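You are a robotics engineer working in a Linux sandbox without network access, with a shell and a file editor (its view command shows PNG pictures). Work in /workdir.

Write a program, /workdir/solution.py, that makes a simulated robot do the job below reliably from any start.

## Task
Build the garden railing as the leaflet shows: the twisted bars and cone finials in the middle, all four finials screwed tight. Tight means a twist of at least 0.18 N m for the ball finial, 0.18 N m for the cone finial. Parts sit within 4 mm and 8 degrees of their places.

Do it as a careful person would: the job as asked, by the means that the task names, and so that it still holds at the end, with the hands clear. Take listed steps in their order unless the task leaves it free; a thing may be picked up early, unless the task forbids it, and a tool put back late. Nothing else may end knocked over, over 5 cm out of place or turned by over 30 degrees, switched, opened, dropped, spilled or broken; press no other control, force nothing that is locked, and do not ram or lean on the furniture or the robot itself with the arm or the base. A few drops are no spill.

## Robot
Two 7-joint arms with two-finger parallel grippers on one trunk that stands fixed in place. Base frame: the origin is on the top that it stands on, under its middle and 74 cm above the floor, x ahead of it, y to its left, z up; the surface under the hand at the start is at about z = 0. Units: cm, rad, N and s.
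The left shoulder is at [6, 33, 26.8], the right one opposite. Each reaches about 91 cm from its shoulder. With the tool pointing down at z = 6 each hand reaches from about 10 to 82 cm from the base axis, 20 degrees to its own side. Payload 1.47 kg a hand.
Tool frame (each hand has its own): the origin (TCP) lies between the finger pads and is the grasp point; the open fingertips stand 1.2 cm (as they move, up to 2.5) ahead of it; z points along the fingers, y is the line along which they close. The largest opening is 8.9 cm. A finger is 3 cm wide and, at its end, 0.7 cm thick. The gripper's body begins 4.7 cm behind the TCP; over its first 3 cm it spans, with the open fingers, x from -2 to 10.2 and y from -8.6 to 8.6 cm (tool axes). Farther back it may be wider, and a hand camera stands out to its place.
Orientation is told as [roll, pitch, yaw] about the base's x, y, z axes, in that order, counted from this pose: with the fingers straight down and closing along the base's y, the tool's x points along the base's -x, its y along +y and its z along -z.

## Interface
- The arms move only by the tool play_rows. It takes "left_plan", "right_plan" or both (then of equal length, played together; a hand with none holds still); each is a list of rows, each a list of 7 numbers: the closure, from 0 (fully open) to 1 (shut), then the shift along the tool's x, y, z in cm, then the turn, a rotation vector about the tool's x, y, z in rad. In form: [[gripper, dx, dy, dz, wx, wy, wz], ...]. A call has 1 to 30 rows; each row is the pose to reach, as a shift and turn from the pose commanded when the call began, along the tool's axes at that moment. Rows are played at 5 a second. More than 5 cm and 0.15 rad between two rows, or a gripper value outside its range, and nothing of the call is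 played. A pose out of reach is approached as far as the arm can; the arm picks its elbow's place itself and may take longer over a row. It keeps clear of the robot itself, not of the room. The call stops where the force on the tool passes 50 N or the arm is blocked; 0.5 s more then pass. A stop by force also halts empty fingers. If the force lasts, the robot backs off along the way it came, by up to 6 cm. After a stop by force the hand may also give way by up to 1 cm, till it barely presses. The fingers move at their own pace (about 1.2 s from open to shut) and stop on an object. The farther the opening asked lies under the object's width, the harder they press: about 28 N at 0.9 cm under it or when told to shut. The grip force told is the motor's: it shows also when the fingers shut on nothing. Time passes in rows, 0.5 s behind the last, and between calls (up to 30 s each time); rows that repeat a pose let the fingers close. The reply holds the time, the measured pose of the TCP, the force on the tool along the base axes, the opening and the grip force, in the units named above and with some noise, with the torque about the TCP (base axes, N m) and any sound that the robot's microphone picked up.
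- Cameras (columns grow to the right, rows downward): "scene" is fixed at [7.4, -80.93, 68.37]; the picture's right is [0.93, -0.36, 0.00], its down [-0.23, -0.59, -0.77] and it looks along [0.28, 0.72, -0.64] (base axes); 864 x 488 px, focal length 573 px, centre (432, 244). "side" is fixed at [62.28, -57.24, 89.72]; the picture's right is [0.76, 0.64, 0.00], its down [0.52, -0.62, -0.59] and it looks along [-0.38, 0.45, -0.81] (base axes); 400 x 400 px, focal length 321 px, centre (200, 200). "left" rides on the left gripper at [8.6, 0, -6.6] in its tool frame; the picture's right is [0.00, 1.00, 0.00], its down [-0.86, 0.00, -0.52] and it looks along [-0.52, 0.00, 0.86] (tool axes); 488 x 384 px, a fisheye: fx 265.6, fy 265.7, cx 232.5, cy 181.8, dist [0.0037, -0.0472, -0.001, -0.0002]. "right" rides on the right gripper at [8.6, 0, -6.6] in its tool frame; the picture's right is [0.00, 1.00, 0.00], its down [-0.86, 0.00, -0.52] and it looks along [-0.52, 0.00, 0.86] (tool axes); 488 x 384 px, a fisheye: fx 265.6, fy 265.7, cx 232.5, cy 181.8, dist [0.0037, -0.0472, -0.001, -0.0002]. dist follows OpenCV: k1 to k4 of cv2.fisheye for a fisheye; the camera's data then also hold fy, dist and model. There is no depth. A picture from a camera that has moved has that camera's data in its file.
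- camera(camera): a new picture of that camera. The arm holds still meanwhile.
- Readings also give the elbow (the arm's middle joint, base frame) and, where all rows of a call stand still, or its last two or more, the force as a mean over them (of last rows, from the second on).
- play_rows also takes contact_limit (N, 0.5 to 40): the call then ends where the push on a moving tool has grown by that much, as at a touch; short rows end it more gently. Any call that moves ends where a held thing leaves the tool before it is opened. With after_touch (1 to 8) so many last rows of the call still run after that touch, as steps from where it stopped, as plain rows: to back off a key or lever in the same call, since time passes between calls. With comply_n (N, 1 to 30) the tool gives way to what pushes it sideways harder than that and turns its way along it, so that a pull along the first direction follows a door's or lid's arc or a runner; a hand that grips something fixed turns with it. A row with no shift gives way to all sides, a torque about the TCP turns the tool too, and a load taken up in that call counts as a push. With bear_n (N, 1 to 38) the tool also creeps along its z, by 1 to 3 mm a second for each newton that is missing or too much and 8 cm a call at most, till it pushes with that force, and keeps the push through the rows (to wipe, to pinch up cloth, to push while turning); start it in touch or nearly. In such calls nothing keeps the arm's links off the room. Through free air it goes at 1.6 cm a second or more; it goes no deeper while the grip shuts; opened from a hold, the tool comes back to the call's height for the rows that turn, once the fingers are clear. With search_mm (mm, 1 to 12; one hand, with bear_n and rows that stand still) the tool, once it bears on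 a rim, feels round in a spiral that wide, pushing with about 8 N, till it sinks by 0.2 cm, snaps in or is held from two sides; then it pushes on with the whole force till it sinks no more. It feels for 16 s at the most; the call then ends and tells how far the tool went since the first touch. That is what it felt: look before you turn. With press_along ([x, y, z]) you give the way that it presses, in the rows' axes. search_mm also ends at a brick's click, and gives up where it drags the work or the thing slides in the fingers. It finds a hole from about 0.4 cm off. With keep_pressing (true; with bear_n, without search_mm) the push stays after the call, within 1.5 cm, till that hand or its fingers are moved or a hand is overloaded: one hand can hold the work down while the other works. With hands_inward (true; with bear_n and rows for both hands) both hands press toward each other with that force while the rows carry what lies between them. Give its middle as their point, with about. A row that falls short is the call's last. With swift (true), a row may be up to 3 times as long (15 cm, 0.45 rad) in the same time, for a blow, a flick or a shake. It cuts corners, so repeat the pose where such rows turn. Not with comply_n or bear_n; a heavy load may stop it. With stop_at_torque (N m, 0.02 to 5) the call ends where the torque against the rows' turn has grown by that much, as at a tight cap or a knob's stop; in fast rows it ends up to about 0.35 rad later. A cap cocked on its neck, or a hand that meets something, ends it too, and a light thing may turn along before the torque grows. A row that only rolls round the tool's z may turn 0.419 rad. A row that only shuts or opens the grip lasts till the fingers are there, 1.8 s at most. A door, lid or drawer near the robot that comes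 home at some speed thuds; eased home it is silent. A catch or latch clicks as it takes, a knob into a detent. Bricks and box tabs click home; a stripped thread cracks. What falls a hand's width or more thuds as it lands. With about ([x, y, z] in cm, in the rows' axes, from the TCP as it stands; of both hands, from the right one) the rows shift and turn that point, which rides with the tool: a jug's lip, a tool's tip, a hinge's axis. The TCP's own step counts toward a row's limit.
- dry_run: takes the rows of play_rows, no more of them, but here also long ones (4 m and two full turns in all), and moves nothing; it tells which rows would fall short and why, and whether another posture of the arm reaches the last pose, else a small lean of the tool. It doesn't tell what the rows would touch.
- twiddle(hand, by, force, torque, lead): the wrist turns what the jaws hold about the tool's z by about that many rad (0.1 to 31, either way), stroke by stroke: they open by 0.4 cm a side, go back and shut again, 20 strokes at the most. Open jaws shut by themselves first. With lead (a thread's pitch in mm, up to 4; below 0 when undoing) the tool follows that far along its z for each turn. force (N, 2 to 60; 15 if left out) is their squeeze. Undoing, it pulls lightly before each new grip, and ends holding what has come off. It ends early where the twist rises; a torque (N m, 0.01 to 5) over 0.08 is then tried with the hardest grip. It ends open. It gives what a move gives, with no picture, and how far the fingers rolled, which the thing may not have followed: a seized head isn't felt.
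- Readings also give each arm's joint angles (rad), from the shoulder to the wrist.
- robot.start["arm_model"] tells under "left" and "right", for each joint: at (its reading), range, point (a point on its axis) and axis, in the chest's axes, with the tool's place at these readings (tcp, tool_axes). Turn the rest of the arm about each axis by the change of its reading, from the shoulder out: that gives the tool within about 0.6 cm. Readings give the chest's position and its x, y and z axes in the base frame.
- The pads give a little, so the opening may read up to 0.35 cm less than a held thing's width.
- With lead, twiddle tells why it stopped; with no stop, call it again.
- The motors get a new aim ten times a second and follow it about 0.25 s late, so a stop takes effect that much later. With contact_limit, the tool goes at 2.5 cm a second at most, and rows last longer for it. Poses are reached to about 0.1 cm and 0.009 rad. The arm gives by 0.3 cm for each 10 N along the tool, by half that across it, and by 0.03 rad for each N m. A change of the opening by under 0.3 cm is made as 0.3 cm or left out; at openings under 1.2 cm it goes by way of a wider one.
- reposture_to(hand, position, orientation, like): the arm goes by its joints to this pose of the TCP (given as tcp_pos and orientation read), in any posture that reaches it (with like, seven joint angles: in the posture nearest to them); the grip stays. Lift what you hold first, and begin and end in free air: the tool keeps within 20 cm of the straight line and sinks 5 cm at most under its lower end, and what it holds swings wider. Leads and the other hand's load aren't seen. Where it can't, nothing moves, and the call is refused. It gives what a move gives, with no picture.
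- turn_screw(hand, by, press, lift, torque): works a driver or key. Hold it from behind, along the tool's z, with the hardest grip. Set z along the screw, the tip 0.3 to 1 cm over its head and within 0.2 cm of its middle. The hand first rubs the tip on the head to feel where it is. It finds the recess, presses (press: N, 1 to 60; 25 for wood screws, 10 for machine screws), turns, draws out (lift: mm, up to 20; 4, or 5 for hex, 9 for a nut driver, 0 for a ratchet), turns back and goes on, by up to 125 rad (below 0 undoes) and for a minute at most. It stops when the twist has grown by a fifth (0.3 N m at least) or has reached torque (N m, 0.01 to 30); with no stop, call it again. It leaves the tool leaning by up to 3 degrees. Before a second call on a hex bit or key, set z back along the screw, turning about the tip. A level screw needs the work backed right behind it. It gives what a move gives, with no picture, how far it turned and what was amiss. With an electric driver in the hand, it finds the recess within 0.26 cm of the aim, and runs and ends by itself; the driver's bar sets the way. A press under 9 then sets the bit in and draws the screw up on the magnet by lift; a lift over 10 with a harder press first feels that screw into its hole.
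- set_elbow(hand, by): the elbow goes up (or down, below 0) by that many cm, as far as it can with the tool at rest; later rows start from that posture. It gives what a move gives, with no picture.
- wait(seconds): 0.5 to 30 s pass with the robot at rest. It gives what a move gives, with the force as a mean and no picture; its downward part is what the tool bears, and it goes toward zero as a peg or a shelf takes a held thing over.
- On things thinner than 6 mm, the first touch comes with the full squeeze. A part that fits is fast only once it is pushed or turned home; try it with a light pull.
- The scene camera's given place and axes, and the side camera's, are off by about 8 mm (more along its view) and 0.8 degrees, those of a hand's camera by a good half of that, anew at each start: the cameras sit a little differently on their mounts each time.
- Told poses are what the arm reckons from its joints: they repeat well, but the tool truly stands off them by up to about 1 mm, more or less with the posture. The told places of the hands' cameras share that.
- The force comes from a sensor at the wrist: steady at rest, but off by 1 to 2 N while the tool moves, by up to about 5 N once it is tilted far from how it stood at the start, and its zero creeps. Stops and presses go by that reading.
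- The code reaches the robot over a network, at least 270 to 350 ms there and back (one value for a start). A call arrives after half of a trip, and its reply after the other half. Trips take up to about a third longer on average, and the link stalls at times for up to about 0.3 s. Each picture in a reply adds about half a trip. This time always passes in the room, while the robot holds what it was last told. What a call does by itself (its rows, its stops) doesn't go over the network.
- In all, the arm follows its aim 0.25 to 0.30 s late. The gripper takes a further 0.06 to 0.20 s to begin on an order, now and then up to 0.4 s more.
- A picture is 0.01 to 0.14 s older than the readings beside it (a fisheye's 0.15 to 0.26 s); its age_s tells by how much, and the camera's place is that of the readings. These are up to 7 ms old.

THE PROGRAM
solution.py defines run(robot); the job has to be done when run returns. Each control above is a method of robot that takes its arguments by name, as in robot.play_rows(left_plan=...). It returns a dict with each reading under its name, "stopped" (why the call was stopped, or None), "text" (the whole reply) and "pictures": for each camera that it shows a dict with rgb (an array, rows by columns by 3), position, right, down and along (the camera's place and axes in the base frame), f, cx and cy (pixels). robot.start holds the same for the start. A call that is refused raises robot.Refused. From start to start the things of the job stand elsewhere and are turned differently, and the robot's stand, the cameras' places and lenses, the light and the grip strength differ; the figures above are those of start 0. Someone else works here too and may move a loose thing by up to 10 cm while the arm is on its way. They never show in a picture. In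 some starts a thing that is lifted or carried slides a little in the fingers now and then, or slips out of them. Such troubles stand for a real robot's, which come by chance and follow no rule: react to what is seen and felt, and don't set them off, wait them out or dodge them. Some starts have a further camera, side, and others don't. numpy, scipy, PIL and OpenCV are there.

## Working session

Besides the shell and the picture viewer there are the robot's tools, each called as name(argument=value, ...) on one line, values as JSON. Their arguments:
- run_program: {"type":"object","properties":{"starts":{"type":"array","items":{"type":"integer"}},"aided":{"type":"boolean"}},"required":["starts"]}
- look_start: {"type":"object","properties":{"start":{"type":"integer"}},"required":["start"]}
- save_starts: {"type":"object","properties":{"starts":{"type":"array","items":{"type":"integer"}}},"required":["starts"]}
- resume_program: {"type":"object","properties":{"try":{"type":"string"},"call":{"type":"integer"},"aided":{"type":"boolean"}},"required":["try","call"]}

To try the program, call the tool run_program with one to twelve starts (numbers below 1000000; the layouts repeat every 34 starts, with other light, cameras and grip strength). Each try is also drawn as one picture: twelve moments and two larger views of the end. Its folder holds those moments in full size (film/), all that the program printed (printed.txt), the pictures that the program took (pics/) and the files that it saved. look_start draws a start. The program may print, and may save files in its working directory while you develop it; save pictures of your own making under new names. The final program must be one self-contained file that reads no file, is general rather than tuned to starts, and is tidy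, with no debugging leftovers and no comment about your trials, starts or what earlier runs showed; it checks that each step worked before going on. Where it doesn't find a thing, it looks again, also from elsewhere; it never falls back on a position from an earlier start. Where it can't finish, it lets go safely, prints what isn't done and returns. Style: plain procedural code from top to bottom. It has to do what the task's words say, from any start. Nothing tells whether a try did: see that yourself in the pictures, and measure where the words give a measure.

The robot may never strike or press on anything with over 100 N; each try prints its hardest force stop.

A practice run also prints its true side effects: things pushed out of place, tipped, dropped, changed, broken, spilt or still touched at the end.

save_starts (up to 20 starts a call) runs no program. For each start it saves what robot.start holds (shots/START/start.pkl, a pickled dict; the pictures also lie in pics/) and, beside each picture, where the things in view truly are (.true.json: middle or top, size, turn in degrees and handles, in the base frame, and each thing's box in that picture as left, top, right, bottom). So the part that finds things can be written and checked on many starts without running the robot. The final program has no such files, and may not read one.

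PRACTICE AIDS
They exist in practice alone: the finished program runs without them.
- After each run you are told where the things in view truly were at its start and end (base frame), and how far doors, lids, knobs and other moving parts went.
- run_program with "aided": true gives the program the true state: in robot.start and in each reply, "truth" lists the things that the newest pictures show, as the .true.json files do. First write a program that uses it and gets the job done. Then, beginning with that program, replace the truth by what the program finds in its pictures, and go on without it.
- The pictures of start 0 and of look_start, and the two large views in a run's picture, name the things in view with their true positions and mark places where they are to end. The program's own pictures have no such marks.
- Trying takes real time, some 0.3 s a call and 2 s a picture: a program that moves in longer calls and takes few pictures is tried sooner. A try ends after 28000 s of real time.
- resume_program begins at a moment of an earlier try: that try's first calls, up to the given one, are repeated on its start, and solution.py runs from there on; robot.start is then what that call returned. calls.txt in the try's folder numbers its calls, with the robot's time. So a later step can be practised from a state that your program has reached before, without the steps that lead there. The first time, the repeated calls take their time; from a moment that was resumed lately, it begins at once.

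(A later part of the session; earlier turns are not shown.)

```bash
cd /workdir; sed -n 1,500p dev/p5_steps.py
```

```text
# ---------------------------------------------------------------- planning a carry

STEPS = [("twisted", -4.0), ("twisted", 4.0), ("plain", -12.0), ("plain", 12.0), ("straight", 0.0),
         *[("knuckle", x) for x in SOCKET_X], ("scrolled", 0.0),
         ("cone", -4.0), ("cone", 4.0), ("ball", -12.0), ("ball", 12.0)]
NAMES = {"twisted": "twisted bar", "plain": "plain bar", "straight": "straight rail", "scrolled": "scrolled rail",
         "knuckle": "knuckle", "cone": "cone finial", "ball": "ball finial"}
PIN_TOP, THREAD_START = SOCKET_FLOOR + BAR_LENGTH, 20.0
SEAT_Z = {"twisted": 1.2, "plain": 1.2, "straight": 14.7, "knuckle": 15.5, "scrolled": 18.5, "cone": 19.3, "ball": 19.3}
GRIPS = {  # height of the gripped point on the upright part, its width there, and how far the fingertips go past it
    "twisted": (12.85, 1.2, 0.63), "plain": (12.85, 1.2, 0.63), "straight": (0.4, 2.4, 1.0),
    "scrolled": (0.4, 2.4, 1.0), "knuckle": (1.5, 2.7, 1.2), "ball": (2.55, 2.7, 0.65), "cone": (2.2, 2.58, 1.2)}
SYMMETRY = {"twisted": 4, "plain": 4, "straight": 2, "scrolled": 2, "knuckle": 12, "ball": 12, "cone": 12}
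TWIST = 0.28  # N m to which the finials are screwed
TURNING_TIPS = {"cone": 21.0, "ball": 21.9}  # height of the fingertips while they spin a finial, clear of the scroll
TIGHTENING_TIPS = {"cone": 20.9, "ball": 21.42}  # and while they tighten it, on either side of the scroll
SLANTS = [  # grips on a lying round part: (tilt along it, side of the camera, roll round it, cost)
    *[(tilt, side, 0, 0) for tilt, side in ((0.4, -1), (0.56, -1), (0.5, 1), (0.95, 1), (1.05, 1), (1.15, 1))],
    *[(0.55, side, roll, 1 + 4 * abs(roll)) for side in (1, -1) for roll in (0.35, -0.35, 0.55, -0.55)]]
ROUGH_LEANS = [  # pitch and roll of the tool in grips that only serve to move a part
    (0, 0), (0.5, 0), (-0.5, 0), (0, 0.3), (0, -0.3), (0, 0.6), (0, -0.6), (0.9, 0),
    *product((0.5, -0.5), (0.35, -0.35))]


def entry_z(kind):
    return SOCKET_TOP if kind in BARS else PIN_TOP


def hover_z(kind):
    return entry_z(kind) + 1.3 + SLIP * (kind in BARS) + 1.5 * (kind in RAILS) + 1.2 * (kind in FINIALS)


def off_table(tool, width):
    """The tool pose, raised till the fingertips are clear of the table at this opening."""
    tips = apply(tool, level(rectangle(1.5, width / 2 + 0.7), tip_ahead(width)))
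    return raised(tool, max(0.13 - tips[:, 2].min(), 0))


def grip_on(point, axes, width, bite):
    """The tool pose that has the point between the pads."""
    return off_table(pose(point, axes) @ pose((0.6 * axes[2, 0], 0, bite - tip_ahead(width))), width)


def holds(kind, frame):
    """Ways to hold a part so that it can be seated or stood up: tool poses, and the part's pose in each of them."""
    height, width, bite = GRIPS[kind]
    ways = []
    if kind in RAILS and lean(frame) > 0.2:
        return []
    if not lying(frame):
        for tilt in (0, 0.2, -0.2) if kind in RAILS else (0, 0.3, -0.3, 0.6, -0.6):
            turned = [frame @ flat_pose(0, 0, 0, spin) for spin in spins(SYMMETRY[kind])]
            tools = [grip_on(apply(own, (0, 0, height)), own[:3, :3] @ turn((0, tilt, 0)) @ DOWNWARD, width, bite)
                     for own in turned]
            helds = [inverse(tool) @ own for tool, own in zip(tools, turned)]
            ways.append({"helds": helds, "tools": tools, "cost": 4 * abs(tilt)})
    else:
        slants = SLANTS
        if kind in BARS:
            height, slants = 13.1 if kind == "twisted" else 10, [(1.0, 1, 0, 0), (0.85, 1, 0, 0.5), (0.7, 1, 0, 2)]
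        for tilt, side, roll, cost in slants:
            for end in [frame, frame @ pose((0, 0, KNUCKLE_HIGH), DOWNWARD)][:1 + (kind == "knuckle")]:
                level_axes = tool_pose((0, 0, 0), heading(end[:3, 2]), tilt)[:3, :3] * (side, side, 1)
                tool = grip_on(apply(end, (0, 0, height)), turn(roll * end[:3, 2]) @ level_axes, width, 1.1)
                own = inverse(tool) @ end
                held = own @ flat_pose(0, 0, 0, heading(own[1, :2]) - np.pi / 2)
                ways.append({"helds": [held], "tools": [tool], "cost": cost})
    return [dict(way, kind=kind, height=height, width=width, open=width + play_room, cost=way["cost"] + extra)
            for play_room, extra in ((2.6, 0), (1.3, 3)) for way in ways]


def rough_holds(thing):
    """Ways to hold a part anyhow, only to bring it to a better place; the easiest that have room round the gripper."""
    kind, frame = thing["kind"], thing["pose"]
    axis, ways = frame[:3, 0 if kind in RAILS else 2], []
    boxes, bases = fixtures([thing, *of_kind("rest")]), column("left") + column("right")
    if kind in PROFILES:
        piece = apply(frame, SHAPES[kind]["points"]) - middle_of(kind, frame)
        starts = [(0, aside, yaw, 0, lying(frame) * (abs(np.sin(yaw)) + 2 * abs(np.sin(2 * yaw))) + abs(aside))
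                  for yaw in spins(12) for aside in (0, 0.8, -0.8)]
    else:
        section = level(rectangle(1.2, 0.4), 0)[:, [2, 0, 1]] if kind in RAILS else level(rectangle(0.65, 0.65), 0)
        piece = section @ frame[:3, :3].T
        starts = [(offset, 0, yaw, -np.arcsin(axis[2]) * np.cos(yaw), abs(offset) / 2)
                  for yaw in spins(2) for offset in (0, 2, -2, 4.5, -4.5, 7, -7)[:5 if kind in BARS else 7]]
    for start, (pitch, roll), bite, play_room in product(starts, ROUGH_LEANS, (1.0, 0.5), (2.6, 1.1)):
        offset, aside, yaw, slope, cost = start
        axes = tool_pose((0, 0, 0), heading(axis) + yaw, slope + pitch, roll)[:3, :3]
        across = piece @ axes[:, 1]
        centring = (across.max() + across.min()) / 2
        point = middle_of(kind, frame) + offset * axis + aside * axes[:, 0] + centring * axes[:, 1]
        tool, width = grip_on(point, axes, np.ptp(across), bite), np.ptp(across)
        spheres = hand_spheres(width + play_room)
        room, own = [(box_distance(each, apply(tool, spheres[:, :3])) - spheres[:, 3]).min() for each in (boxes, bases)]
        room = min(room, eased(own, S["leeway"]))
        cost += (2 * abs(pitch) + 4 * abs(roll) + 2 * (pitch > 0.6) + (bite < 1) + 1.5 * (play_room < 2)
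                 - 2 * min(room - 1, 0))
        ways += [{"helds": [inverse(tool) @ frame], "tools": [tool], "cost": cost, "kind": kind, "width": width,
                  "open": width + play_room, "rough": True}] * bool(room > 0)
    return sorted(ways, key=lambda way: way["cost"])[:250 if S["leeway"] else 60]


def approach(tool):
    """Tool poses from which a thing is looked at and then taken."""
    return [raised(tool @ pose((0, 0, -5)), 3), tool @ pose((0, 0, -3)), tool]


def sightings(kind, held, above):
    """Tool poses that show the seat under this pose on either side of the held part, and a bar's end against wood."""
    tool = above @ inverse(held)
    across, eye = tool[:3, 1], tool @ LENS
    back = np.cross(across, UP) * np.sign(np.cross(across, UP) @ tool[:3, 0])
    gaze = np.arctan2(-eye[:3, 2] @ back, -eye[2, 2])
    away = max((eye[2, 3] - entry_z(kind)) * np.tan(gaze - 0.4) - (eye - tool)[:3, 3] @ back, -2.5)
    beyond = above[:3, 3] + np.linspace(0, above[2, 3] / (eye - above)[2, 3], 20)[:, None] * (above - eye)[:3, 3]
    for more in (0, -1, 1, -2, 2, -3, 3, -4, 4, -5, 5, -6, 6, 0):
        shifts = [max(away + more, -5.5) * back + side * 3.0 * across for side in (1, -1)]
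        if kind not in BARS or any(box_distance(boxes_of(S["foot"]), beyond + shift).min() > 1.5 for shift in shifts):
            break
    return [shifted(tool, shift) for shift in shifts]


def seatings(kind, held, x):
    """Tool paths that show the seat from both sides, and then bring the held part into it."""
    if kind in FINIALS and held[2, 2] > -0.99:
        return []
    options = []
    for spin in spins(SYMMETRY[kind]):
        seat = foot() @ flat_pose(x, 0, THREAD_START if kind in FINIALS else SEAT_Z[kind], spin)
        seated, above = seat @ inverse(held), raised(seat, hover_z(kind) - seat[2, 3])
        strokes = [seated @ flat_pose(0, 0, 0, angle) for angle in (0.9, -0.9) if kind in FINIALS]
        options.append({"path": [*sightings(kind, held, above), above @ inverse(held), *strokes, seated], "spin": spin,
                        "cost": 0.5 * abs(np.cos(spin)) * (kind not in RAILS)})
    return options


def settings(held, places):
    """Tool paths that set a held part down at one of the (pose, cost) places; a steep tool leaves it leaning."""
    options = []
    for frame, cost in places:
        tools = [frame @ flat_pose(0, 0, 0, spin) @ inverse(held) for spin in spins(1 + lying(frame))]
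        tool = max(tools, key=lambda tool: -tool[2, 2])
        steepest = 1.12 if tool[2, 0] > 0.3 else 0.56 if tool[2, 0] < -0.3 else 0.8
        extra = max(lean(tool @ pose(axes=DOWNWARD)) - steepest, 0)
        if extra < 0.14:
            hinge = np.cross(tool[:3, 2], -UP)
            tip = pose(frame[:3, 3] + UP * 1.15 * np.sin(extra), turn(hinge / max(norm(hinge), 1e-9) * extra))
            tool = tip @ shifted(tool, -frame[:3, 3])
            path = [raised(tool, 4), tool @ pose((0, 0, -4)), tool]
            options.append({"path": path, "cost": cost + 5 * extra, "frame": frame})
    return options


def plan_carry(thing, places, deliveries, rough=False):
    """Hands and holds that take the thing at one of the (pose, cost) places and deliver it; the best come first."""
    plans = []
    by_hold = zip(*[rough_holds(thing) if rough else holds(thing["kind"], frame) for frame, _ in places])
    for same in sorted(by_hold, key=lambda same: same[0]["cost"]):
        hold = same[0]
        if any(plan["sure"] and plan["cost"] < hold["cost"] for plan in plans):
            break
        paths = deliveries(hold["helds"][0])
        grips = [{"path": approach(tool), "held": held, "cost": cost, "frame": frame}
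                 for each, (frame, cost) in zip(same, places) for tool, held in zip(each["tools"], each["helds"])]
        for hand in HANDS if paths else ():
            takes = roomy(choose(hand, grips, hold["open"], skip=[thing, *of_kind("rest")], alone=True))
            gives = takes and roomy(choose(hand, paths, hold["width"] + 1, skip=[thing], alone=True))
            if gives:
                safe = all((rough or best["room"] > 0.55) and not best["flip"] and not failures(hand, best)
                           for best in (takes[0], gives[0]))
                score = takes[0]["score"] + gives[0]["score"] - hold["cost"] - 0.5 * (hand != S["busy"])
                plans.append(dict(hold, hand=hand, takes=takes, sure=safe, score=score))
    return sorted(plans, key=lambda plan: -plan["score"])


def roomy(ranked):
    return [option for option in ranked if option["room"] > 0]


def free_places(thing, rest):
    """Places on free parts of the table, with their costs, for the thing resting in this pose."""
    far, right, left = S["edges"]
    spots = np.array(list(product(np.arange(14, min(far, 80) - 8, 4), np.arange(right + 10, left - 9, 4), [1.5])))
    room = box_distance(fixtures([thing]) + column("left") + column("right"), spots)
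    reach = np.min([abs(np.linalg.norm((spots - shoulder(hand))[:, :2], axis=1) - 40) for hand in HANDS], 0)
    cost = np.linalg.norm(spots - thing["pose"][:3, 3], axis=1) / 25 - np.minimum(room, 12) / 3 + reach / 20
    cost += 100 * ((room < 4.5) | (reach > 19) | (box_distance(S["tried"], spots) < 0))
    body, places = load_spheres(thing["kind"], rest), []
    while len(places) < 80 and cost.min() < 50:
        k = cost.argmin()
        frames = [flat_pose(*spots[k, :2], 0, spin) for spin in spins(12)]
        places += [(frame @ rest, cost[k]) for frame in frames
                   if (box_distance(fixtures([thing]), apply(frame, body[:, :3])) - body[:, 3]).min() > 2.5]
        cost[np.linalg.norm(spots - spots[k], axis=1) < 9] = 100
    return [(frame, price - places[0][1]) for frame, price in places]


def good_places(thing, rest, deliveries):
    """The free places from which the thing, resting in this pose, is best taken on, and the least score of doing so."""
    places = free_places(thing, rest)
    symmetric = thing["kind"] in PROFILES and not lying(rest)
    samples = [(frame, 0) for frame, _ in places[::12 if symmetric else 1]]
    plans = plan_carry(thing, samples, deliveries) if places else []
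    least = plans[0]["score"] - 1 if plans else -np.inf
    good = [grip["frame"] for plan in plans for grip in plan["takes"]
            if plan["score"] - plan["takes"][0]["score"] + grip["score"] > least]
    return [(frame, cost) for frame, cost in places
            if any(apart(frame, each)[0] < 0.1 and (symmetric or apart(frame, each)[1] < 0.1) for each in good)], least


def tipped(kind, angle):
    """The pose of a part on the table, its middle over the origin: a rail rolled by the angle, another part tilted."""
    axes = turn((angle, 0, 0) if kind in RAILS else (0, angle, 0))
    return grounded(kind, pose(axes=axes) @ pose((0, 0, -MIDDLES[kind])))


def plan_stopover(thing, to_seat, to_beat):
    """Plans that put the thing down where it is taken on better: upright or, if that is awkward, lying."""
    kind, frame = thing["kind"], thing["pose"]
    plans, rest, landing = [], np.eye(4), np.eye(4)
    if kind in PROFILES or kind in BARS and not lying(frame):
        upright, then = good_places(thing, rest, to_seat)
        plans = [dict(plan, places=upright, score=min(plan["score"], then) - 1.5)
                 for plan in plan_carry(thing, [(frame, 0)], lambda held: settings(held, upright))[:1]]
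        if max([to_beat] + [plan["score"] for plan in plans]) > 2:
            return plans
    if kind in RAILS:
        roll = roll_of(frame)
        landing = tipped(kind, np.copysign(max(abs(roll) - 0.75, min(abs(roll), 0.7)), roll))
    elif kind in BARS and lying(frame):
        rest = landing = tipped(kind, np.pi / 2)
    elif lying(frame):
        rest = tipped(kind, min(POSTURES[kind], key=lambda tilt: abs(tilt - lean(frame))))
        landing = tipped(kind, lean(frame))
    if kind in PROFILES and lying(frame):
        places, least = good_places(thing, rest, lambda held: settings(held, upright))
        then = min(least, then) - 1.5
    else:
        places, then = good_places(thing, rest, to_seat)
    places = [(place @ inverse(rest) @ landing, cost) for place, cost in places]
    return plans + [dict(plan, places=places, score=min(plan["score"], then) - 1.5 - len(S["tried"]))
                    for plan in plan_carry(thing, [(frame, 0)], lambda held: settings(held, places), rough=True)[:1]]


def on_railing(thing):
    """Whether a loose part touches the railing, where it may be in the way."""
    body = load_spheres(thing["kind"], thing["pose"])[3 * (thing["kind"] in BARS):]
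    boxes = [box for part in (S["foot"], *built()) for box in boxes_of(part)]
    return (box_distance(boxes, body[:, :3]) - body[:, 3]).min() < 0.5


def plan_step(kind, x):
    """Chooses a part and how to carry it: to its seat, or to a better place on the table, or not at all (None)."""
    def to_seat(held):
        return seatings(kind, held, x)

    for things in ([thing for thing in loose(kind) if on_railing(thing)], loose(kind)):
        plans = [(thing, plan) for thing in things if kind in BARS or lean(thing["pose"]) < 0.2
                 for plan in plan_carry(thing, [(thing["pose"], 0)], to_seat)[:1]]
        for thing in sorted(things, key=lambda thing: norm(thing["pose"][:3, 3] - apply(foot(), (x, 0, 0)))):
            to_beat = max([plan["score"] for _, plan in plans], default=-np.inf)
            if to_beat < (-np.inf if thing.get("stowed") else 3):
                plans += [(thing, plan) for plan in plan_stopover(thing, to_seat, to_beat)]
        if plans:
            return max(plans, key=lambda pair: pair[1]["score"])
    return loose(kind)[0], None


def drags(thing):
    """Tool paths that set the shut fingertips on a part and draw it to where it has more room."""
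    kind, frame = thing["kind"], thing["pose"]
    body, boxes = load_spheres(kind, frame)[3 * (kind in BARS):], fixtures([thing, *of_kind("rest")])

    def merit(way):
        moved = body[:, :3] + way * np.array([1, 2, 4, 6])[:, None, None]
        room = np.minimum(box_distance(boxes, moved) - body[:, 3], 4)
        reach = min(abs(norm((moved[-1].mean(0) - shoulder(hand))[:2]) - 40) for hand in HANDS)
        return room.min(1).sum() + room.mean() - reach / 4 - 20 * (not on_table(moved[-1].mean(0), 4))

    way = max((turn((0, 0, angle))[:, 0] for angle in spins(16)), key=merit)
    middle, along = line_of(kind, frame) if kind not in PROFILES else (middle_of(kind, frame), np.zeros(3))
    top = apply(frame, SHAPES[kind]["points"])[:, 2].max() - middle[2] if kind in PROFILES else 0.7
    leans = [(0, 0), *[pair for angle in (0.2, -0.2, 0.45, -0.45) for pair in ((angle, 0), (0, angle))]]
    options = []
    for offset, yaw, (pitch, roll) in product((0, 2, -2, 4, -4, 6, -6)[:7 if along.any() else 1], spins(4), leans):
        tips = tool_pose(middle + offset * along + top * UP + 0.4 * way, heading(way) + yaw, pitch, roll)
        tool = tips @ pose((0, 0, -tip_ahead(0)))
        options.append({"path": [raised(tool, 5), raised(tool, 0.6), shifted(raised(tool, 0.6), 5 * way)],
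                        "cost": abs(offset) / 4 + 3 * abs(pitch + roll)})
    return options


# ---------------------------------------------------------------- taking a part and setting it down

def recognise(thing, view):
    """Fits the thing in a close picture. It has to show as thought, unless it was found there for the second time."""
    kind, before = thing["kind"], thing["pose"]
    middle = middle_of(kind, before)
    views = views_for(kind, middle, [view], besides(thing))
    frame, quality = refit(kind, before, views, (10, 6, 4, 3, 2, 2))
    if quality == 0:
        frame, quality = refit(kind, before, [view], (6, 4, 3, 2, 2))
    share = overlap(views, kind, frame)
    alike = share > 0.65 and quality + share > 1.15 if kind in PROFILES else quality > 0.4
    bores = bores_shown(views, frame) if kind == "knuckle" and lean(frame) < 0.2 else []
    debug("refit", kind, frame[:3, 3] - before[:3, 3], round(lean(frame), 2), round(quality, 2), round(share, 2), np.array(bores))
    if alike and min(bores, default=1) > 0.15:
        thing["pose"] = frame
    elif share < 0.15 or not doubted(kind, before):
        S["doubts"].append(middle)
        raise Astray(f"the {NAMES[kind]} is not where it was")


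def withdraw(hand, by):
    slide(hand, S["aim"][hand] @ pose((0, 0, -3)), step=1.0)
    slide(hand, raised(S["aim"][hand], by))


def take(thing, plan):
    """Grips the thing and lifts it. Returns the hold, or None if it has to be planned anew."""
    hand, kind = plan["hand"], thing["kind"]
    employ(hand)
    set_gap(hand, plan["open"])
    option = go(plan["takes"])
    if option is None:
        return None
    label("take " + kind)
    own = inverse(thing["pose"]) @ option["path"][-1]
    for k in range(2):
        if slide(hand, approach(thing["pose"] @ own)[k], contact_limit=8):
            blame(option)
            raise Astray(f"something is in the way to the {NAMES[kind]}")
        if not (k and kind in BARS and not lying(thing["pose"])):
            recognise(thing, look(hand))
    tr(kind, thing["pose"][:3, 3])
    grip = off_table(thing["pose"] @ own, plan["width"])
    blocked = slide(hand, raised(grip, 0.8), step=0.5, contact_limit=5) or slide(hand, grip, step=0.2, contact_limit=4)
    narrowest, widest = (0.4, plan["open"]) if "rough" in plan else (plan["width"] - 0.45, plan["width"] + 0.45)
    if blocked and apart(tool_now(hand), grip)[0] > 0.45 or not narrowest < set_gap(hand, 0) < widest:
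        say("bad grip", hand)
        blame(option)
        set_gap(hand, plan["open"])
        withdraw(hand, 3)
        raise Astray(f"the {NAMES[kind]} cannot be gripped as planned")
    say("grip", hand)
    deeper = (tool_now(hand)[2, 3] - (thing["pose"] @ own)[2, 3]) * UP
    held, stood = shifted(option["held"], -grip[:3, :3].T @ deeper), thing["pose"]
    hold = dict(plan, thing=thing, held=held, gripped=held, stood=tool_now(hand) @ held)
    hold["width"], thing["pose"], S["hold"] = gap_now(hand) if "rough" in plan else plan["width"], None, hold
    way = stood[:3, 2] if kind in BARS and not lying(stood) else UP
    slide(hand, shifted(grip, way * (5.5 + SLIP * (kind in BARS))), step=1.0)
    check_hold()
    if kind in BARS and lying(stood) and "rough" not in plan:
        pause()
        measure_held(hold, [look(hand)])
    return hold


def check_hold():
    if gap_now(S["hold"]["hand"]) < EMPTY:
        raise Astray(f"the {NAMES[S['hold']['kind']]} has left the fingers")


def carry(hold, options):
    """Takes the held part to the first pose of the best option, and returns that."""
    load = load_spheres(hold["kind"], hold["held"])
    option = go(choose(hold["hand"], options, hold["width"] + 1), load)
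    if option is None:
        raise Astray(f"there is no way for the {NAMES[hold['kind']]}")
    return option


def release(hold, by=2.6):
    set_gap(hold["hand"], hold["width"] + by)
    S["hold"] = None


def land(hold, tool):
    """Lowers the held part onto the table, where it rests with the tool at about this pose, and lets go."""
    hand, rolled = hold["hand"], abs(tool[2, 1])
    if not slide(hand, raised(tool, 0.9), step=0.3, contact_limit=4):
        slide(hand, raised(tool, -1.0), step=0.08, contact_limit=2.5)
    say(f"landed {tool_now(hand)[2, 3] - tool[2, 3]:.2f}", hand)
    check_hold()
    if hold["kind"] in PROFILES and tool_now(hand)[2, 3] - tool[2, 3] > 1.4:
        slide(hand, raised(S["aim"][hand], 4))
        raise Astray(f"something lies under the {NAMES[hold['kind']]}")
    if rolled > 0.4:
        slide(hand, raised(S["aim"][hand], 0.4))
    release(hold, 2.6 - 2 * rolled)
    withdraw(hand, 4)


def find_again(thing):
    """Looks how a part has come to rest."""
    short = missing(thing["kind"])
    take_stock([], [thing])
    if missing(thing["kind"]) > short:
        raise Astray(f"the {NAMES[thing['kind']]} is not where it was put")


def set_down(hold):
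    """Puts the held part on its free place, and looks how it has come to rest if it was only roughly held."""
    label("set " + hold["kind"])
    thing, option = hold["thing"], carry(hold, settings(hold["held"], hold["places"]))
    land(hold, option["path"][-1])
    thing["pose"] = option["frame"]
    if "rough" in hold:
        S["tried"].append((pose(middle_of(hold["kind"], thing["pose"])), (0, 0, 0), 5))
        find_again(thing)


def drag(thing):
    """Draws a part that cannot be gripped where it lies toward open table, with the fingertips pressed on it."""
    ranked = [option for hand in HANDS
              for option in choose(hand, drags(thing), 0, skip=[thing, *of_kind("rest")], alone=True)]
    for option in sorted(roomy(ranked), key=lambda option: -option["score"])[:4]:
        hand, (_, first, last) = option["hand"], option["path"]
        employ(hand)
        set_gap(hand, 0)
        if go([option]):
            if (slide(hand, first, step=0.5, contact_limit=3)
                    or slide(hand, raised(first, -1.5), step=0.15, contact_limit=3)):
                way = (last - first)[:3, 3]
                play(hand, [shifted(S["aim"][hand], way * share) for share in np.arange(1, 17) / 16],
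                     bear_n=5, press_along=[float(v) for v in -S["aim"][hand][2, :3]])
                thing["pose"] = shifted(thing["pose"], 0.6 * way)
            say("dragged", hand)
            slide(hand, raised(S["aim"][hand], 6))
            set_gap(hand, OPEN)
            return find_again(thing)
    raise Stuck(f"neither hand can get at the {NAMES[thing['kind']]}")


def put_aside(hold):
    """Puts the held part back where it was taken, or else on a free place."""
    kind, stood = hold["kind"], hold["stood"]
    thing, tool = {"kind": kind, "pose": stood}, stood @ inverse(hold["held"])
    back = [] if on_railing(thing) else [{"path": [raised(tool, 5.5 + SLIP), tool], "cost": 0}]
    elsewhere = settings(hold["held"], free_places(thing, grounded(kind, shifted(stood, -middle_of(kind, stood)))))
    for options in (back, elsewhere):
        try:
            option = carry(hold, options)
            if options is elsewhere or "stowed" not in hold["thing"]:
                return land(hold, option["path"][-1])
            if enter(hold, stood, BLOCK_TOP) and lower(hold, BLOCK_FLOOR - 0.6, 0.2, 5):
                release(hold)
                return withdraw(hold["hand"], 4)
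            lift(hold, BLOCK_TOP + 2)
        except Astray as trouble:
            print(f"{trouble}; trying another way to put it down")


def give_back():
    """Frees the hand of what is still in it; at the last by lowering that beside the railing till it touches."""
    hold = S["hold"]
    if hold is None:
        return
    hand = hold["hand"]
    if gap_now(hand) > EMPTY:
        put_aside(hold)
    if S["hold"] and gap_now(hand) > EMPTY:
        along, across, _ = (inverse(foot()) @ held_pose(hold))[:3, 3]
        if abs(along) < 19 and abs(across) < 9:
            side = np.sign((shoulder(hand) - foot()[:3, 3]) @ foot()[:3, 1])
            slide(hand, shifted(S["aim"][hand], foot()[:3, 1] * (9 * side - across)), contact_limit=4)
        slide(hand, raised(S["aim"][hand], -held_height(hold)), step=0.3, contact_limit=4)
    if S["hold"]:
        release(hold)
        withdraw(hand, 4)


# ---------------------------------------------------------------- putting a part in its place

def held_pose(hold):
    return tool_now(hold["hand"]) @ hold["held"]


def held_height(hold):
    return held_pose(hold)[2, 3]


def lower(hold, height, step=0.08, limit=2.5):
    """Lowers the held part till its foot is at this height. Returns whether it touched something before."""
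    hand = hold["hand"]
    touched = slide(hand, raised(S["aim"][hand], height - held_height(hold)), step=step, contact_limit=limit)
    check_hold()
    return bool(touched)


def lift(hold, height):
    slide(hold["hand"], raised(S["aim"][hold["hand"]], height - held_height(hold)), step=1.0)
    check_hold()


def shift_to(hold, spot, height, step=0.1):
    """Shifts the held part till its foot is over the spot at this height. Returns whether it touched on the way."""
    miss = np.r_[spot, height] - held_pose(hold)[:3, 3]
```

```bash
cd /workdir; sed -n 500,990p dev/p5_steps.py
```

```text
    miss = np.r_[spot, height] - held_pose(hold)[:3, 3]
    touched = slide(hold["hand"], shifted(S["aim"][hold["hand"]], miss), step=step, contact_limit=3)
    check_hold()
    return bool(touched)


def with_held(view, kind, held):
    """The view without the things on the table, except where a held rail hides them: its holes have to show."""
    clear = without(view, drawn(besides()))
    if kind in RAILS:
        rail = silhouette(view, apply(view["tool"] @ held, SHAPES[kind]["points"]), SHAPES[kind])
        clear["free"] |= view["free"] & cv2.erode(rail, np.ones((9, 9), np.uint8))
    return clear


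def tip_shows(view, held):
    """How much lighter the picture is just beyond the end of a held bar than just short of it (0 to 1)."""
    corners = project(view, apply(view["tool"] @ held, level(rectangle(0.57, 0.57), 0)))
    pixels = corners[np.argsort(corners[:, 1])[:2]].mean(0) + np.array([[(0, -1.5), (0, 1.5)]])
    beyond, short = sample(view["image"], pixels)[0].mean(1) + 5
    return np.clip(beyond / short - 1, 0, 1) * sample(view["free"], pixels)[0, 0]


def measure_held(hold, views):
    """Fits the part's pose in the fingers anew: how it has swung, and how it has slid unless that has been felt."""
    kind, gauged, base = hold["kind"], hold.get("gauged", False), hold["held"]
    views = [with_held(view, kind, base) for view in views]
    if kind in PROFILES:
        base = hold["gripped"] @ pose(UP * gauged * (inverse(hold["gripped"]) @ base)[2, 3])
    about, back = base @ pose((0, 0, hold["height"])), pose((0, 0, -hold["height"]))
    model = SHAPES["bar end" if kind in BARS else kind]

    def best(swings, across, depth, pitch, slides=(0,), shifts=(0,)):
        fits = []
        for shift, slid, swung in product(shifts, slides, swings):
            start = nudged(about, (shift, 0, -slid, 0, swung, 0))
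            spread = (across, max(across, 0.1), depth, 0.01, pitch, 0.01 if kind in RAILS else 1e-4)
            x, quality = fit(lambda x: [(view, model, view["tool"] @ nudged(start, x) @ back) for view in views],
                             spread, swell=model["swell"])
            held, doubt = nudged(start, x) @ back, 0.03 * abs(shift) + 0.01 * slid + min(0.3 * abs(swung), 0.09)
            merit = quality - doubt + (0.25 * max(tip_shows(view, held) for view in views) if kind in BARS else 0)
            fits.append((merit, x + (shift, 0, -slid, 0, swung, 0), held))
        debug("held", kind, len(fits), *[np.round(v, 2) for v in max(fits, key=lambda entry: entry[0])[:2]])
        return max(fits, key=lambda entry: entry[0])

    if kind in RAILS:
        quality, x, held = best((0, 0.15, -0.15), 0.3, 0.3, 0.05, shifts=(0, 0.5, -0.5, 1, -1))
        if abs(x[2]) < 0.4 or gauged:
            held = held @ pose((0, 0, -x[2]))
    elif kind in PROFILES:
        quality, x, held = best((0, 0.3, -0.3)[:1 + 2 * (kind in FINIALS)], 0.01, 0.3, 0.05)
        if abs(x[2]) < 0.25 or gauged:
            swung = abs(x[4]) > 0.1
            quality, x, held = best([x[4] * swung], 0.03, 1e-4, 0.05 if swung else 0.003)
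    elif held_by_pin(hold) and not gauged:
        quality, x, held = best([0], 0.1, 1.0, 0.003, slides=(0, 1.5, 3, 4.5))
    else:
        quality, x, held = best(np.linspace(-0.25, 0.25, 11), 0.1, 1e-4, 0.05)
        if quality < 0.8:
            quality, x, held = best(np.arange(-1.19, 0.6, 0.07), 0.1, 1e-4, 0.05)
    if quality > 0.25:
        hold["held"] = held
    if kind in FINIALS:
        if apart(hold["held"], hold["gripped"])[1] > 0.14:
            raise Astray(f"the {NAMES[kind]} has swung in the fingers")
        hold["held"] = pose(hold["held"][:3, 3], hold["gripped"][:3, :3])


def measure_seat(hold, views, x):
    """Fits the railing anew, and returns the frame of the foot as it is best taken for this seat."""
    kind = hold["kind"]
    views = [without(view, [(SHAPES[kind], view["tool"] @ hold["held"])]) for view in views]
    if not find_railing(views):
        raise Astray("the railing is not where it was")
    if kind in BARS:
        return fit_pose([without(view, drawn(besides(S["foot"]))) for view in views], SHAPES["foot"], foot(),
                        (0.2, 0.2, 0, 0, 0, 0.02), (3, 2, 2))[0]
    if kind in FINIALS:
        top = joined([(SHAPES[thing["kind"]], thing["seat"]) for thing in built() if thing["kind"] not in BARS])
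        found, quality = fit_pose(views, top, foot(), (0.15, 0.15, 0, 0, 0, 0.01), (3, 2, 2))
        debug("top", (inverse(foot()) @ found)[:2, 3], round(quality, 2))
        return found
    shifts = []
    for place in (-4, 4) if kind in RAILS else (x,):
        pin = foot() @ pose((place, 0, SOCKET_FLOOR))
        found, quality = fit_pose(views, SHAPES["pin"], pin, (0.15, 0.15, 0, 0, 0, 0), (4, 3, 2, 2))
        debug("pin", (inverse(pin) @ found)[:2, 3], round(quality, 2))
        shifts += [found[:3, 3] - pin[:3, 3]] * (quality > 0.4)
    return shifted(foot(), np.mean(shifts, 0)) if shifts else foot()


def slant(hold):
    """A level vector from a held bar's end toward the camera, which grows as a leaning hand flattens the view."""
    eye = (tool_now(hold["hand"]) @ LENS - held_pose(hold))[:3, 3]
    far = norm(eye[:2])
    return eye * (1, 1, 0) / far * np.clip(far / eye[2] - 0.45, 0, 1.2) * (hold["kind"] in BARS)


def sight(hold, x, spin):
    """Looks at the held part and its seat from two sides. Returns the seat; a flat view shows that a little near."""
    hand, kind, views = hold["hand"], hold["kind"], []
    for spot in sightings(kind, hold["held"], foot() @ flat_pose(x, 0, hover_z(kind), spin)):
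        if slide(hand, spot, contact_limit=6):
            lift(hold, held_height(hold) + 2)
        pause()
        views.append(look(hand))
    check_hold()
    measure_held(hold, views)
    return shifted(measure_seat(hold, views, x) @ flat_pose(x, 0, SEAT_Z[kind], spin), -0.22 * slant(hold))


def come_over(hold, seat, entry):
    """Brings the held part's foot down to just over the rim of a seat. Returns whether it touched something before.

    A ball finial comes down a little farther in, and only then moves over: the scroll leaves its foot no spare room.
    """
    hand, steps = hold["hand"], [(seat, 0.9, 0.2), (seat, 0.3, 0.1)]
    if hold["kind"] == "ball":
        inside = shifted(seat, 0.3 * inward(seat))
        steps = [(inside, 1.3, 0.3), (inside, 0.2, 0.1), (seat, 0.2, 0.06)]
    slide(hand, raised(steps[0][0], max(held_height(hold), entry + 1.3) - seat[2, 3]) @ inverse(hold["held"]))
    for frame, height, step in steps:
        if shift_to(hold, frame[:2, 3], entry + height, step):
            return True
    debug("over", (inverse(seat) @ held_pose(hold))[:2, 3])
    return False


def inward(seat):
    """The direction along the railing from a seat toward the middle."""
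    return foot()[:3, 0] * np.sign(foot()[:3, 0] @ (foot() - seat)[:3, 3])


def gauge(hold, seat):
    """Touches the seat's rim with the part, a little off its middle, to learn how low the part is in the fingers."""
    hand, entry = hold["hand"], entry_z(hold["kind"])
    across = S["aim"][hand][:3, 1]
    aside = across * np.copysign(0.9 if hold["kind"] in BARS else 0.6, across @ (foot() - seat)[:3, 3])
    if come_over(hold, shifted(seat, aside), entry):
        lift(hold, held_height(hold) + 0.5)
    if lower(hold, min(held_height(hold) - 1.0, entry - 0.6), 0.06, 2):
        slid = held_height(hold) - entry
        debug("gauge", round(slid, 2), reading(hand, "contact_force"))
        hold.update(held=shifted(hold["held"], -slid * tool_now(hand)[2, :3]), gauged=True)
    lift(hold, hover_z(hold["kind"]))


def press(hold, rolls=(0, 0, 0), **how):
    """Bears down on the held part while it is turned about its axis by these angles."""
    hand, part = hold["hand"], S["aim"][hold["hand"]] @ hold["held"]
    play(hand, [part @ flat_pose(0, 0, 0, roll) @ inverse(hold["held"]) for roll in rolls],
         bear_n=5, press_along=[float(v) for v in -S["aim"][hand][2, :3]], **how)
    say(f"press {held_height(hold):.2f}", hand)
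    check_hold()


def entered(hold, entry):
    return held_height(hold) < entry - (0.11 if hold["kind"] in FINIALS else 0.45)


def try_in(hold, seat, entry):
    """Lowers the held part from over its seat till it touches. Returns whether it got as low as the rim."""
    if not come_over(hold, seat, entry):
        lower(hold, entry - 0.8, 0.06 if hold["kind"] in FINIALS else 0.08)
    if hold["kind"] in BARS and entry - 0.45 < held_height(hold) < entry - 0.1:
        lower(hold, entry - 0.8, limit=5)
    tr(hold["kind"], seat[:3, 3])
    say(f"in {held_height(hold) - entry:.2f}", hold["hand"])
    return held_height(hold) < entry + 0.2


def held_by_pin(hold):
    return hold["kind"] in BARS and gap_now(hold["hand"]) < 1.0


def turn_in(hold, seat, entry):
    """Tries a bar that may have turned in the fingers at one angle after another, till it goes in."""
    for angle in (0.11, -0.11, 0.22, -0.22, 0.33, -0.33):
        if entered(hold, entry):
            return
        lift(hold, entry + 1.3)
        debug("turn", angle)
        if not try_in(hold, seat @ flat_pose(0, 0, 0, angle), entry):
            return


def hop_in(hold, seat, entry):
    """Sets the part lightly on one spot after another, the likeliest first, till it goes in.

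    A flat view leaves more doubt along the line of sight. Misses before the last sighting still count a little.
    """
    spots, along = np.stack(np.meshgrid(*[np.linspace(-0.4, 0.4, 33)] * 2), -1), 1.7 * slant(hold) @ seat[:3, :2]
    square = (spots ** 2).sum(2) - (spots @ along) ** 2 / (1 + along @ along)
    chance = sum(weight * np.exp(-0.5 * square / spread ** 2) for weight, spread in ((1, 0.07), (0.06, 0.16)))
    left = hold["unmissed"] = np.sqrt(hold.get("unmissed", np.ones_like(chance)))
    turns = np.array([1, -1, 0, 1, -1, 0, 1, -1]) * 0.007 * (hold["kind"] in RAILS)
    for angle in turns[:8 if hold["kind"] in BARS else 5]:
        if entered(hold, entry):
            return
        left[abs(spots - (inverse(seat) @ held_pose(hold))[:2, 3]).max(2) < 0.06] *= 0.4 if angle else 0.1
        aim = spots[np.unravel_index(cv2.blur(chance * left, (5, 5)).argmax(), chance.shape)]
        left[abs(spots - aim).max(2) < 0.06] *= 0.6
        lift(hold, entry + 1.3)
        debug("hop", aim)
        if not try_in(hold, seat @ flat_pose(*aim, 0, angle), entry):
            return


def sits_right(hold):
    """Whether a part that went lower than the rim did so by going in, rather than by swinging in the fingers."""
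    if hold["kind"] in RAILS:
        seen = dict(hold, gauged=True)
        pause()
        measure_held(seen, [look(hold["hand"])])
        return apart(seen["held"], hold["held"])[1] < 0.04
    return hold["kind"] not in FINIALS or held_height(hold) > THREAD_START - 0.25


def enter(hold, seat, entry):
    """Lowers the held part over the rim of its seat, feeling for the way in if need be. Returns whether it went in."""
    if try_in(hold, seat, entry):
        if hold["kind"] in PROFILES and not entered(hold, entry):
            press(hold, search_mm=3)
        if held_by_pin(hold):
            turn_in(hold, seat, entry)
        hop_in(hold, seat, entry)
    return entered(hold, entry) and sits_right(hold)


def push_home(hold):
    """Lowers a part that has entered its seat as far as it goes. Returns whether it has come to rest on something."""
    kind = hold["kind"]
    wiggle = {"rolls": np.array([1, 0, -1, 0, 1, 0, -1, 0]) * (0.01 if kind in RAILS else 0.1)}
    for help_it in (wiggle if kind in RAILS else {"search_mm": 2}, wiggle, None):
        touched = lower(hold, SEAT_Z[kind] - 0.7, 0.2, 5)
        say(f"down {held_height(hold) - SEAT_Z[kind]:.2f}", hold["hand"])
        if not touched or held_height(hold) < SEAT_Z[kind] + 0.4 or not help_it:
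            return touched
        press(hold, **help_it)


def run_down(hand, kind, axis):
    """Spins a finial that sits on its pin till it begins to resist."""
    yaw, height = heading(-tool_now(hand)[:2, 0]), TURNING_TIPS[kind] + tip_ahead(GRIPS[kind][1])
    label("screw")
    for _ in range(9):
        reply = keep(S["robot"].twiddle(hand=hand, by=6.2, force=15, lead=0.1))
        S["aim"][hand], S["closure"][hand], S["hold"] = tool_now(hand), 1 - gap_now(hand) / OPEN, None
        say("twiddle", hand)
        if reply["stopped"]:
            return
        slide(hand, tool_pose((*axis, height + 0.3), yaw), step=0.2, contact_limit=6)
        slide(hand, raised(S["aim"][hand], height - tool_now(hand)[2, 3]), step=0.1, contact_limit=6)


def leave_seat(hand, width):
    set_gap(hand, width + 1.6)
    S["hold"] = None
    slide(hand, raised(S["aim"][hand], max(PIN_TOP + 9.5 - S["aim"][hand][2, 3], 0)))


def straddle(thing, x, tips, offset, yaws, stroke):
    """Brings a hand's open fingers down round a finial on its pin, shifted by offset toward the middle of the railing.

    Returns the hand and the tool poses at the two ends of a stroke, or None.
    """
    width, seat, options = GRIPS[thing["kind"]][1], foot() @ pose((x, 0, 0)), []
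    for yaw in yaws:
        place = seat[:3, 3] + offset * inward(seat) + (tips + tip_ahead(width)) * UP
        tool = tool_pose(place, heading(foot()[:3, 0]) + yaw)
        ends = [seat @ flat_pose(0, 0, 0, angle) @ inverse(seat) @ tool for angle in (stroke, -stroke)]
        options.append({"path": [raised(tool, 7), tool, *ends], "cost": 0})
    for hand in (S["busy"], other(S["busy"])):
        ranked = choose(hand, options, width + 1.6, skip=[thing], alone=True)
        if roomy(ranked):
            employ(hand)
            set_gap(hand, width + 1.6)
            option = go(ranked)
            if option and not slide(hand, option["path"][1], step=0.4, contact_limit=5):
                short = option["path"][1][2, 3] - tool_now(hand)[2, 3]
                slide(hand, raised(S["aim"][hand], short), step=0.1, contact_limit=5)
                return hand, option["path"][2:]
            leave_seat(hand, width)
    return None


def tighten(thing, x):
    """Turns a finial in short, slow strokes with the hardest grip.

    Returns whether it has resisted the full twist twice, or None if the fingers find no finial there.
    """
    kind, width, stops = thing["kind"], GRIPS[thing["kind"]][1], 0
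    hand, ends = straddle(thing, x, TIGHTENING_TIPS[kind], 0.6, spins(2), 0.3) or (None, None)
    if hand is None:
        return False
    label("tighten")
    for _ in range(8):
        slide(hand, ends[0], contact_limit=6)
        if set_gap(hand, 0) < 1.0:
            leave_seat(hand, width)
            return None
        stopped = play(hand, [between(*ends, share) for share in np.arange(1, 31) / 30], stop_at_torque=TWIST)
        say(f"stroke {apart(ends[0], tool_now(hand))[1]:.2f}", hand)
        set_gap(hand, width + 1.0)
        stops += "torque grew" in (stopped or "")
        if stops == 2:
            break
    leave_seat(hand, width)
    return stops == 2


def fasten(thing, x):
    """Makes a finial tight, spinning it farther on as long as it is not down. Returns the same as tighten."""
    kind = thing["kind"]
    for _ in range(3):
        tight = thing["pose"][2, 3] < SEAT_Z[kind] + 0.35 and tighten(thing, x)
        if tight or tight is None:
            return tight
        hand, _ = straddle(thing, x, TURNING_TIPS[kind], 0, spins(4), 0.9) or (None, None)
        if hand:
            run_down(hand, kind, apply(foot(), (x, 0, 0))[:2])
            leave_seat(hand, GRIPS[kind][1])
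        thing["pose"] = foot() @ pose((x, 0, SEAT_Z[kind]))
    return False


def inspect(kind, x):
    """Looks at a seat from the side. Returns the pose of the part that is there, or None."""
    model, best = SHAPES[kind], (None, 0.36)
    if kind in BARS:
        model = dict(model, points=np.maximum(model["points"], (-1, -1, 9)))
    label("check " + kind)
    yaws = sorted(heading(foot()[:3, 1]) + np.array([0, 0.5, -0.5, np.pi, np.pi + 0.5, np.pi - 0.5]),
                  key=lambda yaw: abs(wrap(yaw - heading(-S["aim"][S["busy"]][:2, 0]))))
    for first in (0, 3):
        for view in view_at(apply(foot(), (x, 0, 18)), (22, 27, 33), np.roll(yaws, first), (-0.3, 0)):
            best = max([best, *seat_fits(view, kind, model, x)], key=lambda entry: entry[1])
        tr(kind, apply(foot(), (x, 0, SEAT_Z[kind])))
        if best[0] is not None:
            break
    return best[0]


def seat_fits(view, kind, model, x):
    """Poses and merits of a part that is in its seat, or stuck above it."""
    fit_railing([without(view, [(SHAPES[kind], foot() @ pose((x, 0, SEAT_Z[kind])))])], foot())
    fits = []
    for rise in (0, 0.7, 1.4, 2.1, 2.8, 3.5):
        frame, quality = fit_pose([view], model, foot() @ pose((x, 0, SEAT_Z[kind] + rise)),
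                                  (0.05, 0.05, 0.3, 0, 0.02 * (kind in RAILS), 0), (4, 3, 2, 2))
        fits.append((frame, quality - 0.1 * (rise > 0)))
    debug("check", kind, [(round(frame[2, 3] - SEAT_Z[kind], 2), round(quality, 2)) for frame, quality in fits])
    return fits


def bring_in(hold, x, option):
    """Measures the held part and its seat, and brings the one into the other."""
    kind = hold["kind"]
    for attempt in range(5):
        railing, held = foot(), hold["held"]
        seat = sight(hold, x, option["spin"])
        if apart(railing, foot())[0] > 1.5 or apart(held, hold["held"])[1] > 0.2:
            option = carry(hold, seatings(kind, hold["held"], x))
            continue
        if not hold.get("gauged") and (attempt or kind in BARS + FINIALS):
            gauge(hold, seat)
            seat = sight(hold, x, option["spin"])
        seat = seat @ flat_pose(0, 0, 0, (0, 0, 0.1, -0.1, 0)[attempt] * (kind == "twisted"))
        if enter(hold, seat, entry_z(kind)) and (kind in FINIALS or push_home(hold)):
            return
        hold["gauged"] = False
        lift(hold, hover_z(kind))
    blame(option)
    raise Astray(f"the {NAMES[kind]} does not go in")


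def put(hold, x):
    """Carries the held part into its seat and lets go. Returns whether it was felt to be home."""
    hand, kind = hold["hand"], hold["kind"]
    label("put " + kind)
    option = carry(hold, seatings(kind, hold["held"], x))
    try:
        bring_in(hold, x, option)
        home = abs(held_height(hold) - SEAT_Z[kind]) < 0.45
        if kind in FINIALS:
            run_down(hand, kind, held_pose(hold)[:2, 3])
    except Astray:
        if gap_now(hand) > EMPTY:
            raise
        home = False
    leave_seat(hand, hold["width"])
    hold["thing"]["pose"] = foot() @ pose((x, 0, SEAT_Z[kind]))
    return home


def confirm(thing, x, home):
    """Checks a part that was put in its seat, and counts it as built if it is right. Returns whether it is."""
    kind, found = thing["kind"], inspect(thing["kind"], x)
    if kind in FINIALS:
        thing["pose"] = thing["pose"] if found is None else found
        home = tighten(thing, x) if found is None else fasten(thing, x)
        found = None if home is None else inspect(kind, x)
    if found is None:
        print(f"The {NAMES[kind]} does not show in its seat; looking for it on the table.")
        forget(thing)
        survey(kind)
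        forget(*[each for each in loose(kind) if home and apart(each["pose"], thing["pose"])[0] < 1.5])
        if not (home and missing(kind)):
            return False
        found = thing["pose"]
        S["things"].append(thing)
    thing["pose"] = found
    thing.pop("stowed", None)
    if abs(found[2, 3] - SEAT_Z[kind]) < (0.6 if home else 0.3) and (home or kind not in FINIALS):
        thing["seat"] = flat_pose(x, 0, SEAT_Z[kind], 0)
        move_foot(foot())
    elif kind in FINIALS:
        raise Stuck(f"the {NAMES[kind]} does not get tight")
    return "seat" in thing


# ---------------------------------------------------------------- the job

def build_in(kind, x):
    """Does one step of the leaflet, looking the table over again whenever something has gone astray."""
    stale, S["failed"], S["tried"] = False, [], []
    for _ in range(30):
        thing = None
        try:
            if stale or not loose(kind):
                survey(kind)
                stale = False
            if not loose(kind):
                raise Stuck(f"no loose {NAMES[kind]} is found")
            for S["leeway"] in (0.0, 1.0):
                thing, plan = plan_step(kind, x)
                if plan:
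                    break
            if plan is None:
                debug("PLAN drag", kind, thing["pose"][:3, 3], round(lean(thing["pose"]), 2))
                drag(thing)
                continue
            debug("PLAN", kind, x, plan["hand"], round(plan["score"], 1), round(plan["cost"], 1), "stop" * ("places" in plan), "rough" * ("rough" in plan), thing["pose"][:3, 3], round(lean(thing["pose"]), 2))
            hold, S["leeway"] = take(thing, plan), 0.0
            if hold and "places" in hold:
                set_down(hold)
            elif hold and confirm(thing, x, put(hold, x)):
                return
        except (Astray, ValueError, S["robot"].Refused) as trouble:
            print(f"{trouble}; looking again")
            debug("ASTRAY", trouble, "" if isinstance(trouble, Astray) else __import__("traceback").format_exc())
            dev_count()
            give_back()
            forget(thing)
            stale, S["leeway"] = True, 0.0
    raise Stuck(f"the {NAMES[kind]} cannot be fitted")


def get_bearings():
    for _ in range(3):
        try:
            return first_survey()
        except (Astray, ValueError, S["robot"].Refused) as trouble:
            print(f"{trouble}; looking again")
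            debug("ASTRAY", trouble, __import__("traceback").format_exc())
    raise Stuck("the foot rail is not found")


def run(robot):
    robot = Spy(robot)
    S.clear()
    S.update(robot=robot, reply=robot.start, arm={}, things=[], room=[], failed=[], tried=[], doubts=[], hold=None,
             leeway=0.0, busy="left", dice=np.random.default_rng(0), mount={hand: np.zeros(6) for hand in HANDS},
             parked=dict.fromkeys(HANDS, False), closure=dict.fromkeys(HANDS, 0.0))
    S["aim"] = {hand: tool_now(hand) for hand in HANDS}
    load_arms(robot.start)
    todo = list(STEPS)
    try:
        get_bearings()
        while todo:
            build_in(*todo[0])
            del todo[0]
        print("The railing is built and all four finials are tight.")
    except Stuck as trouble:
        give_back()
        print(f"Stopped: {trouble}. Not done: {', '.join(NAMES[kind] for kind, _ in todo)}.")
    finally:
        dev_save()
    for hand in (S["busy"], other(S["busy"])):
        park(hand)
```

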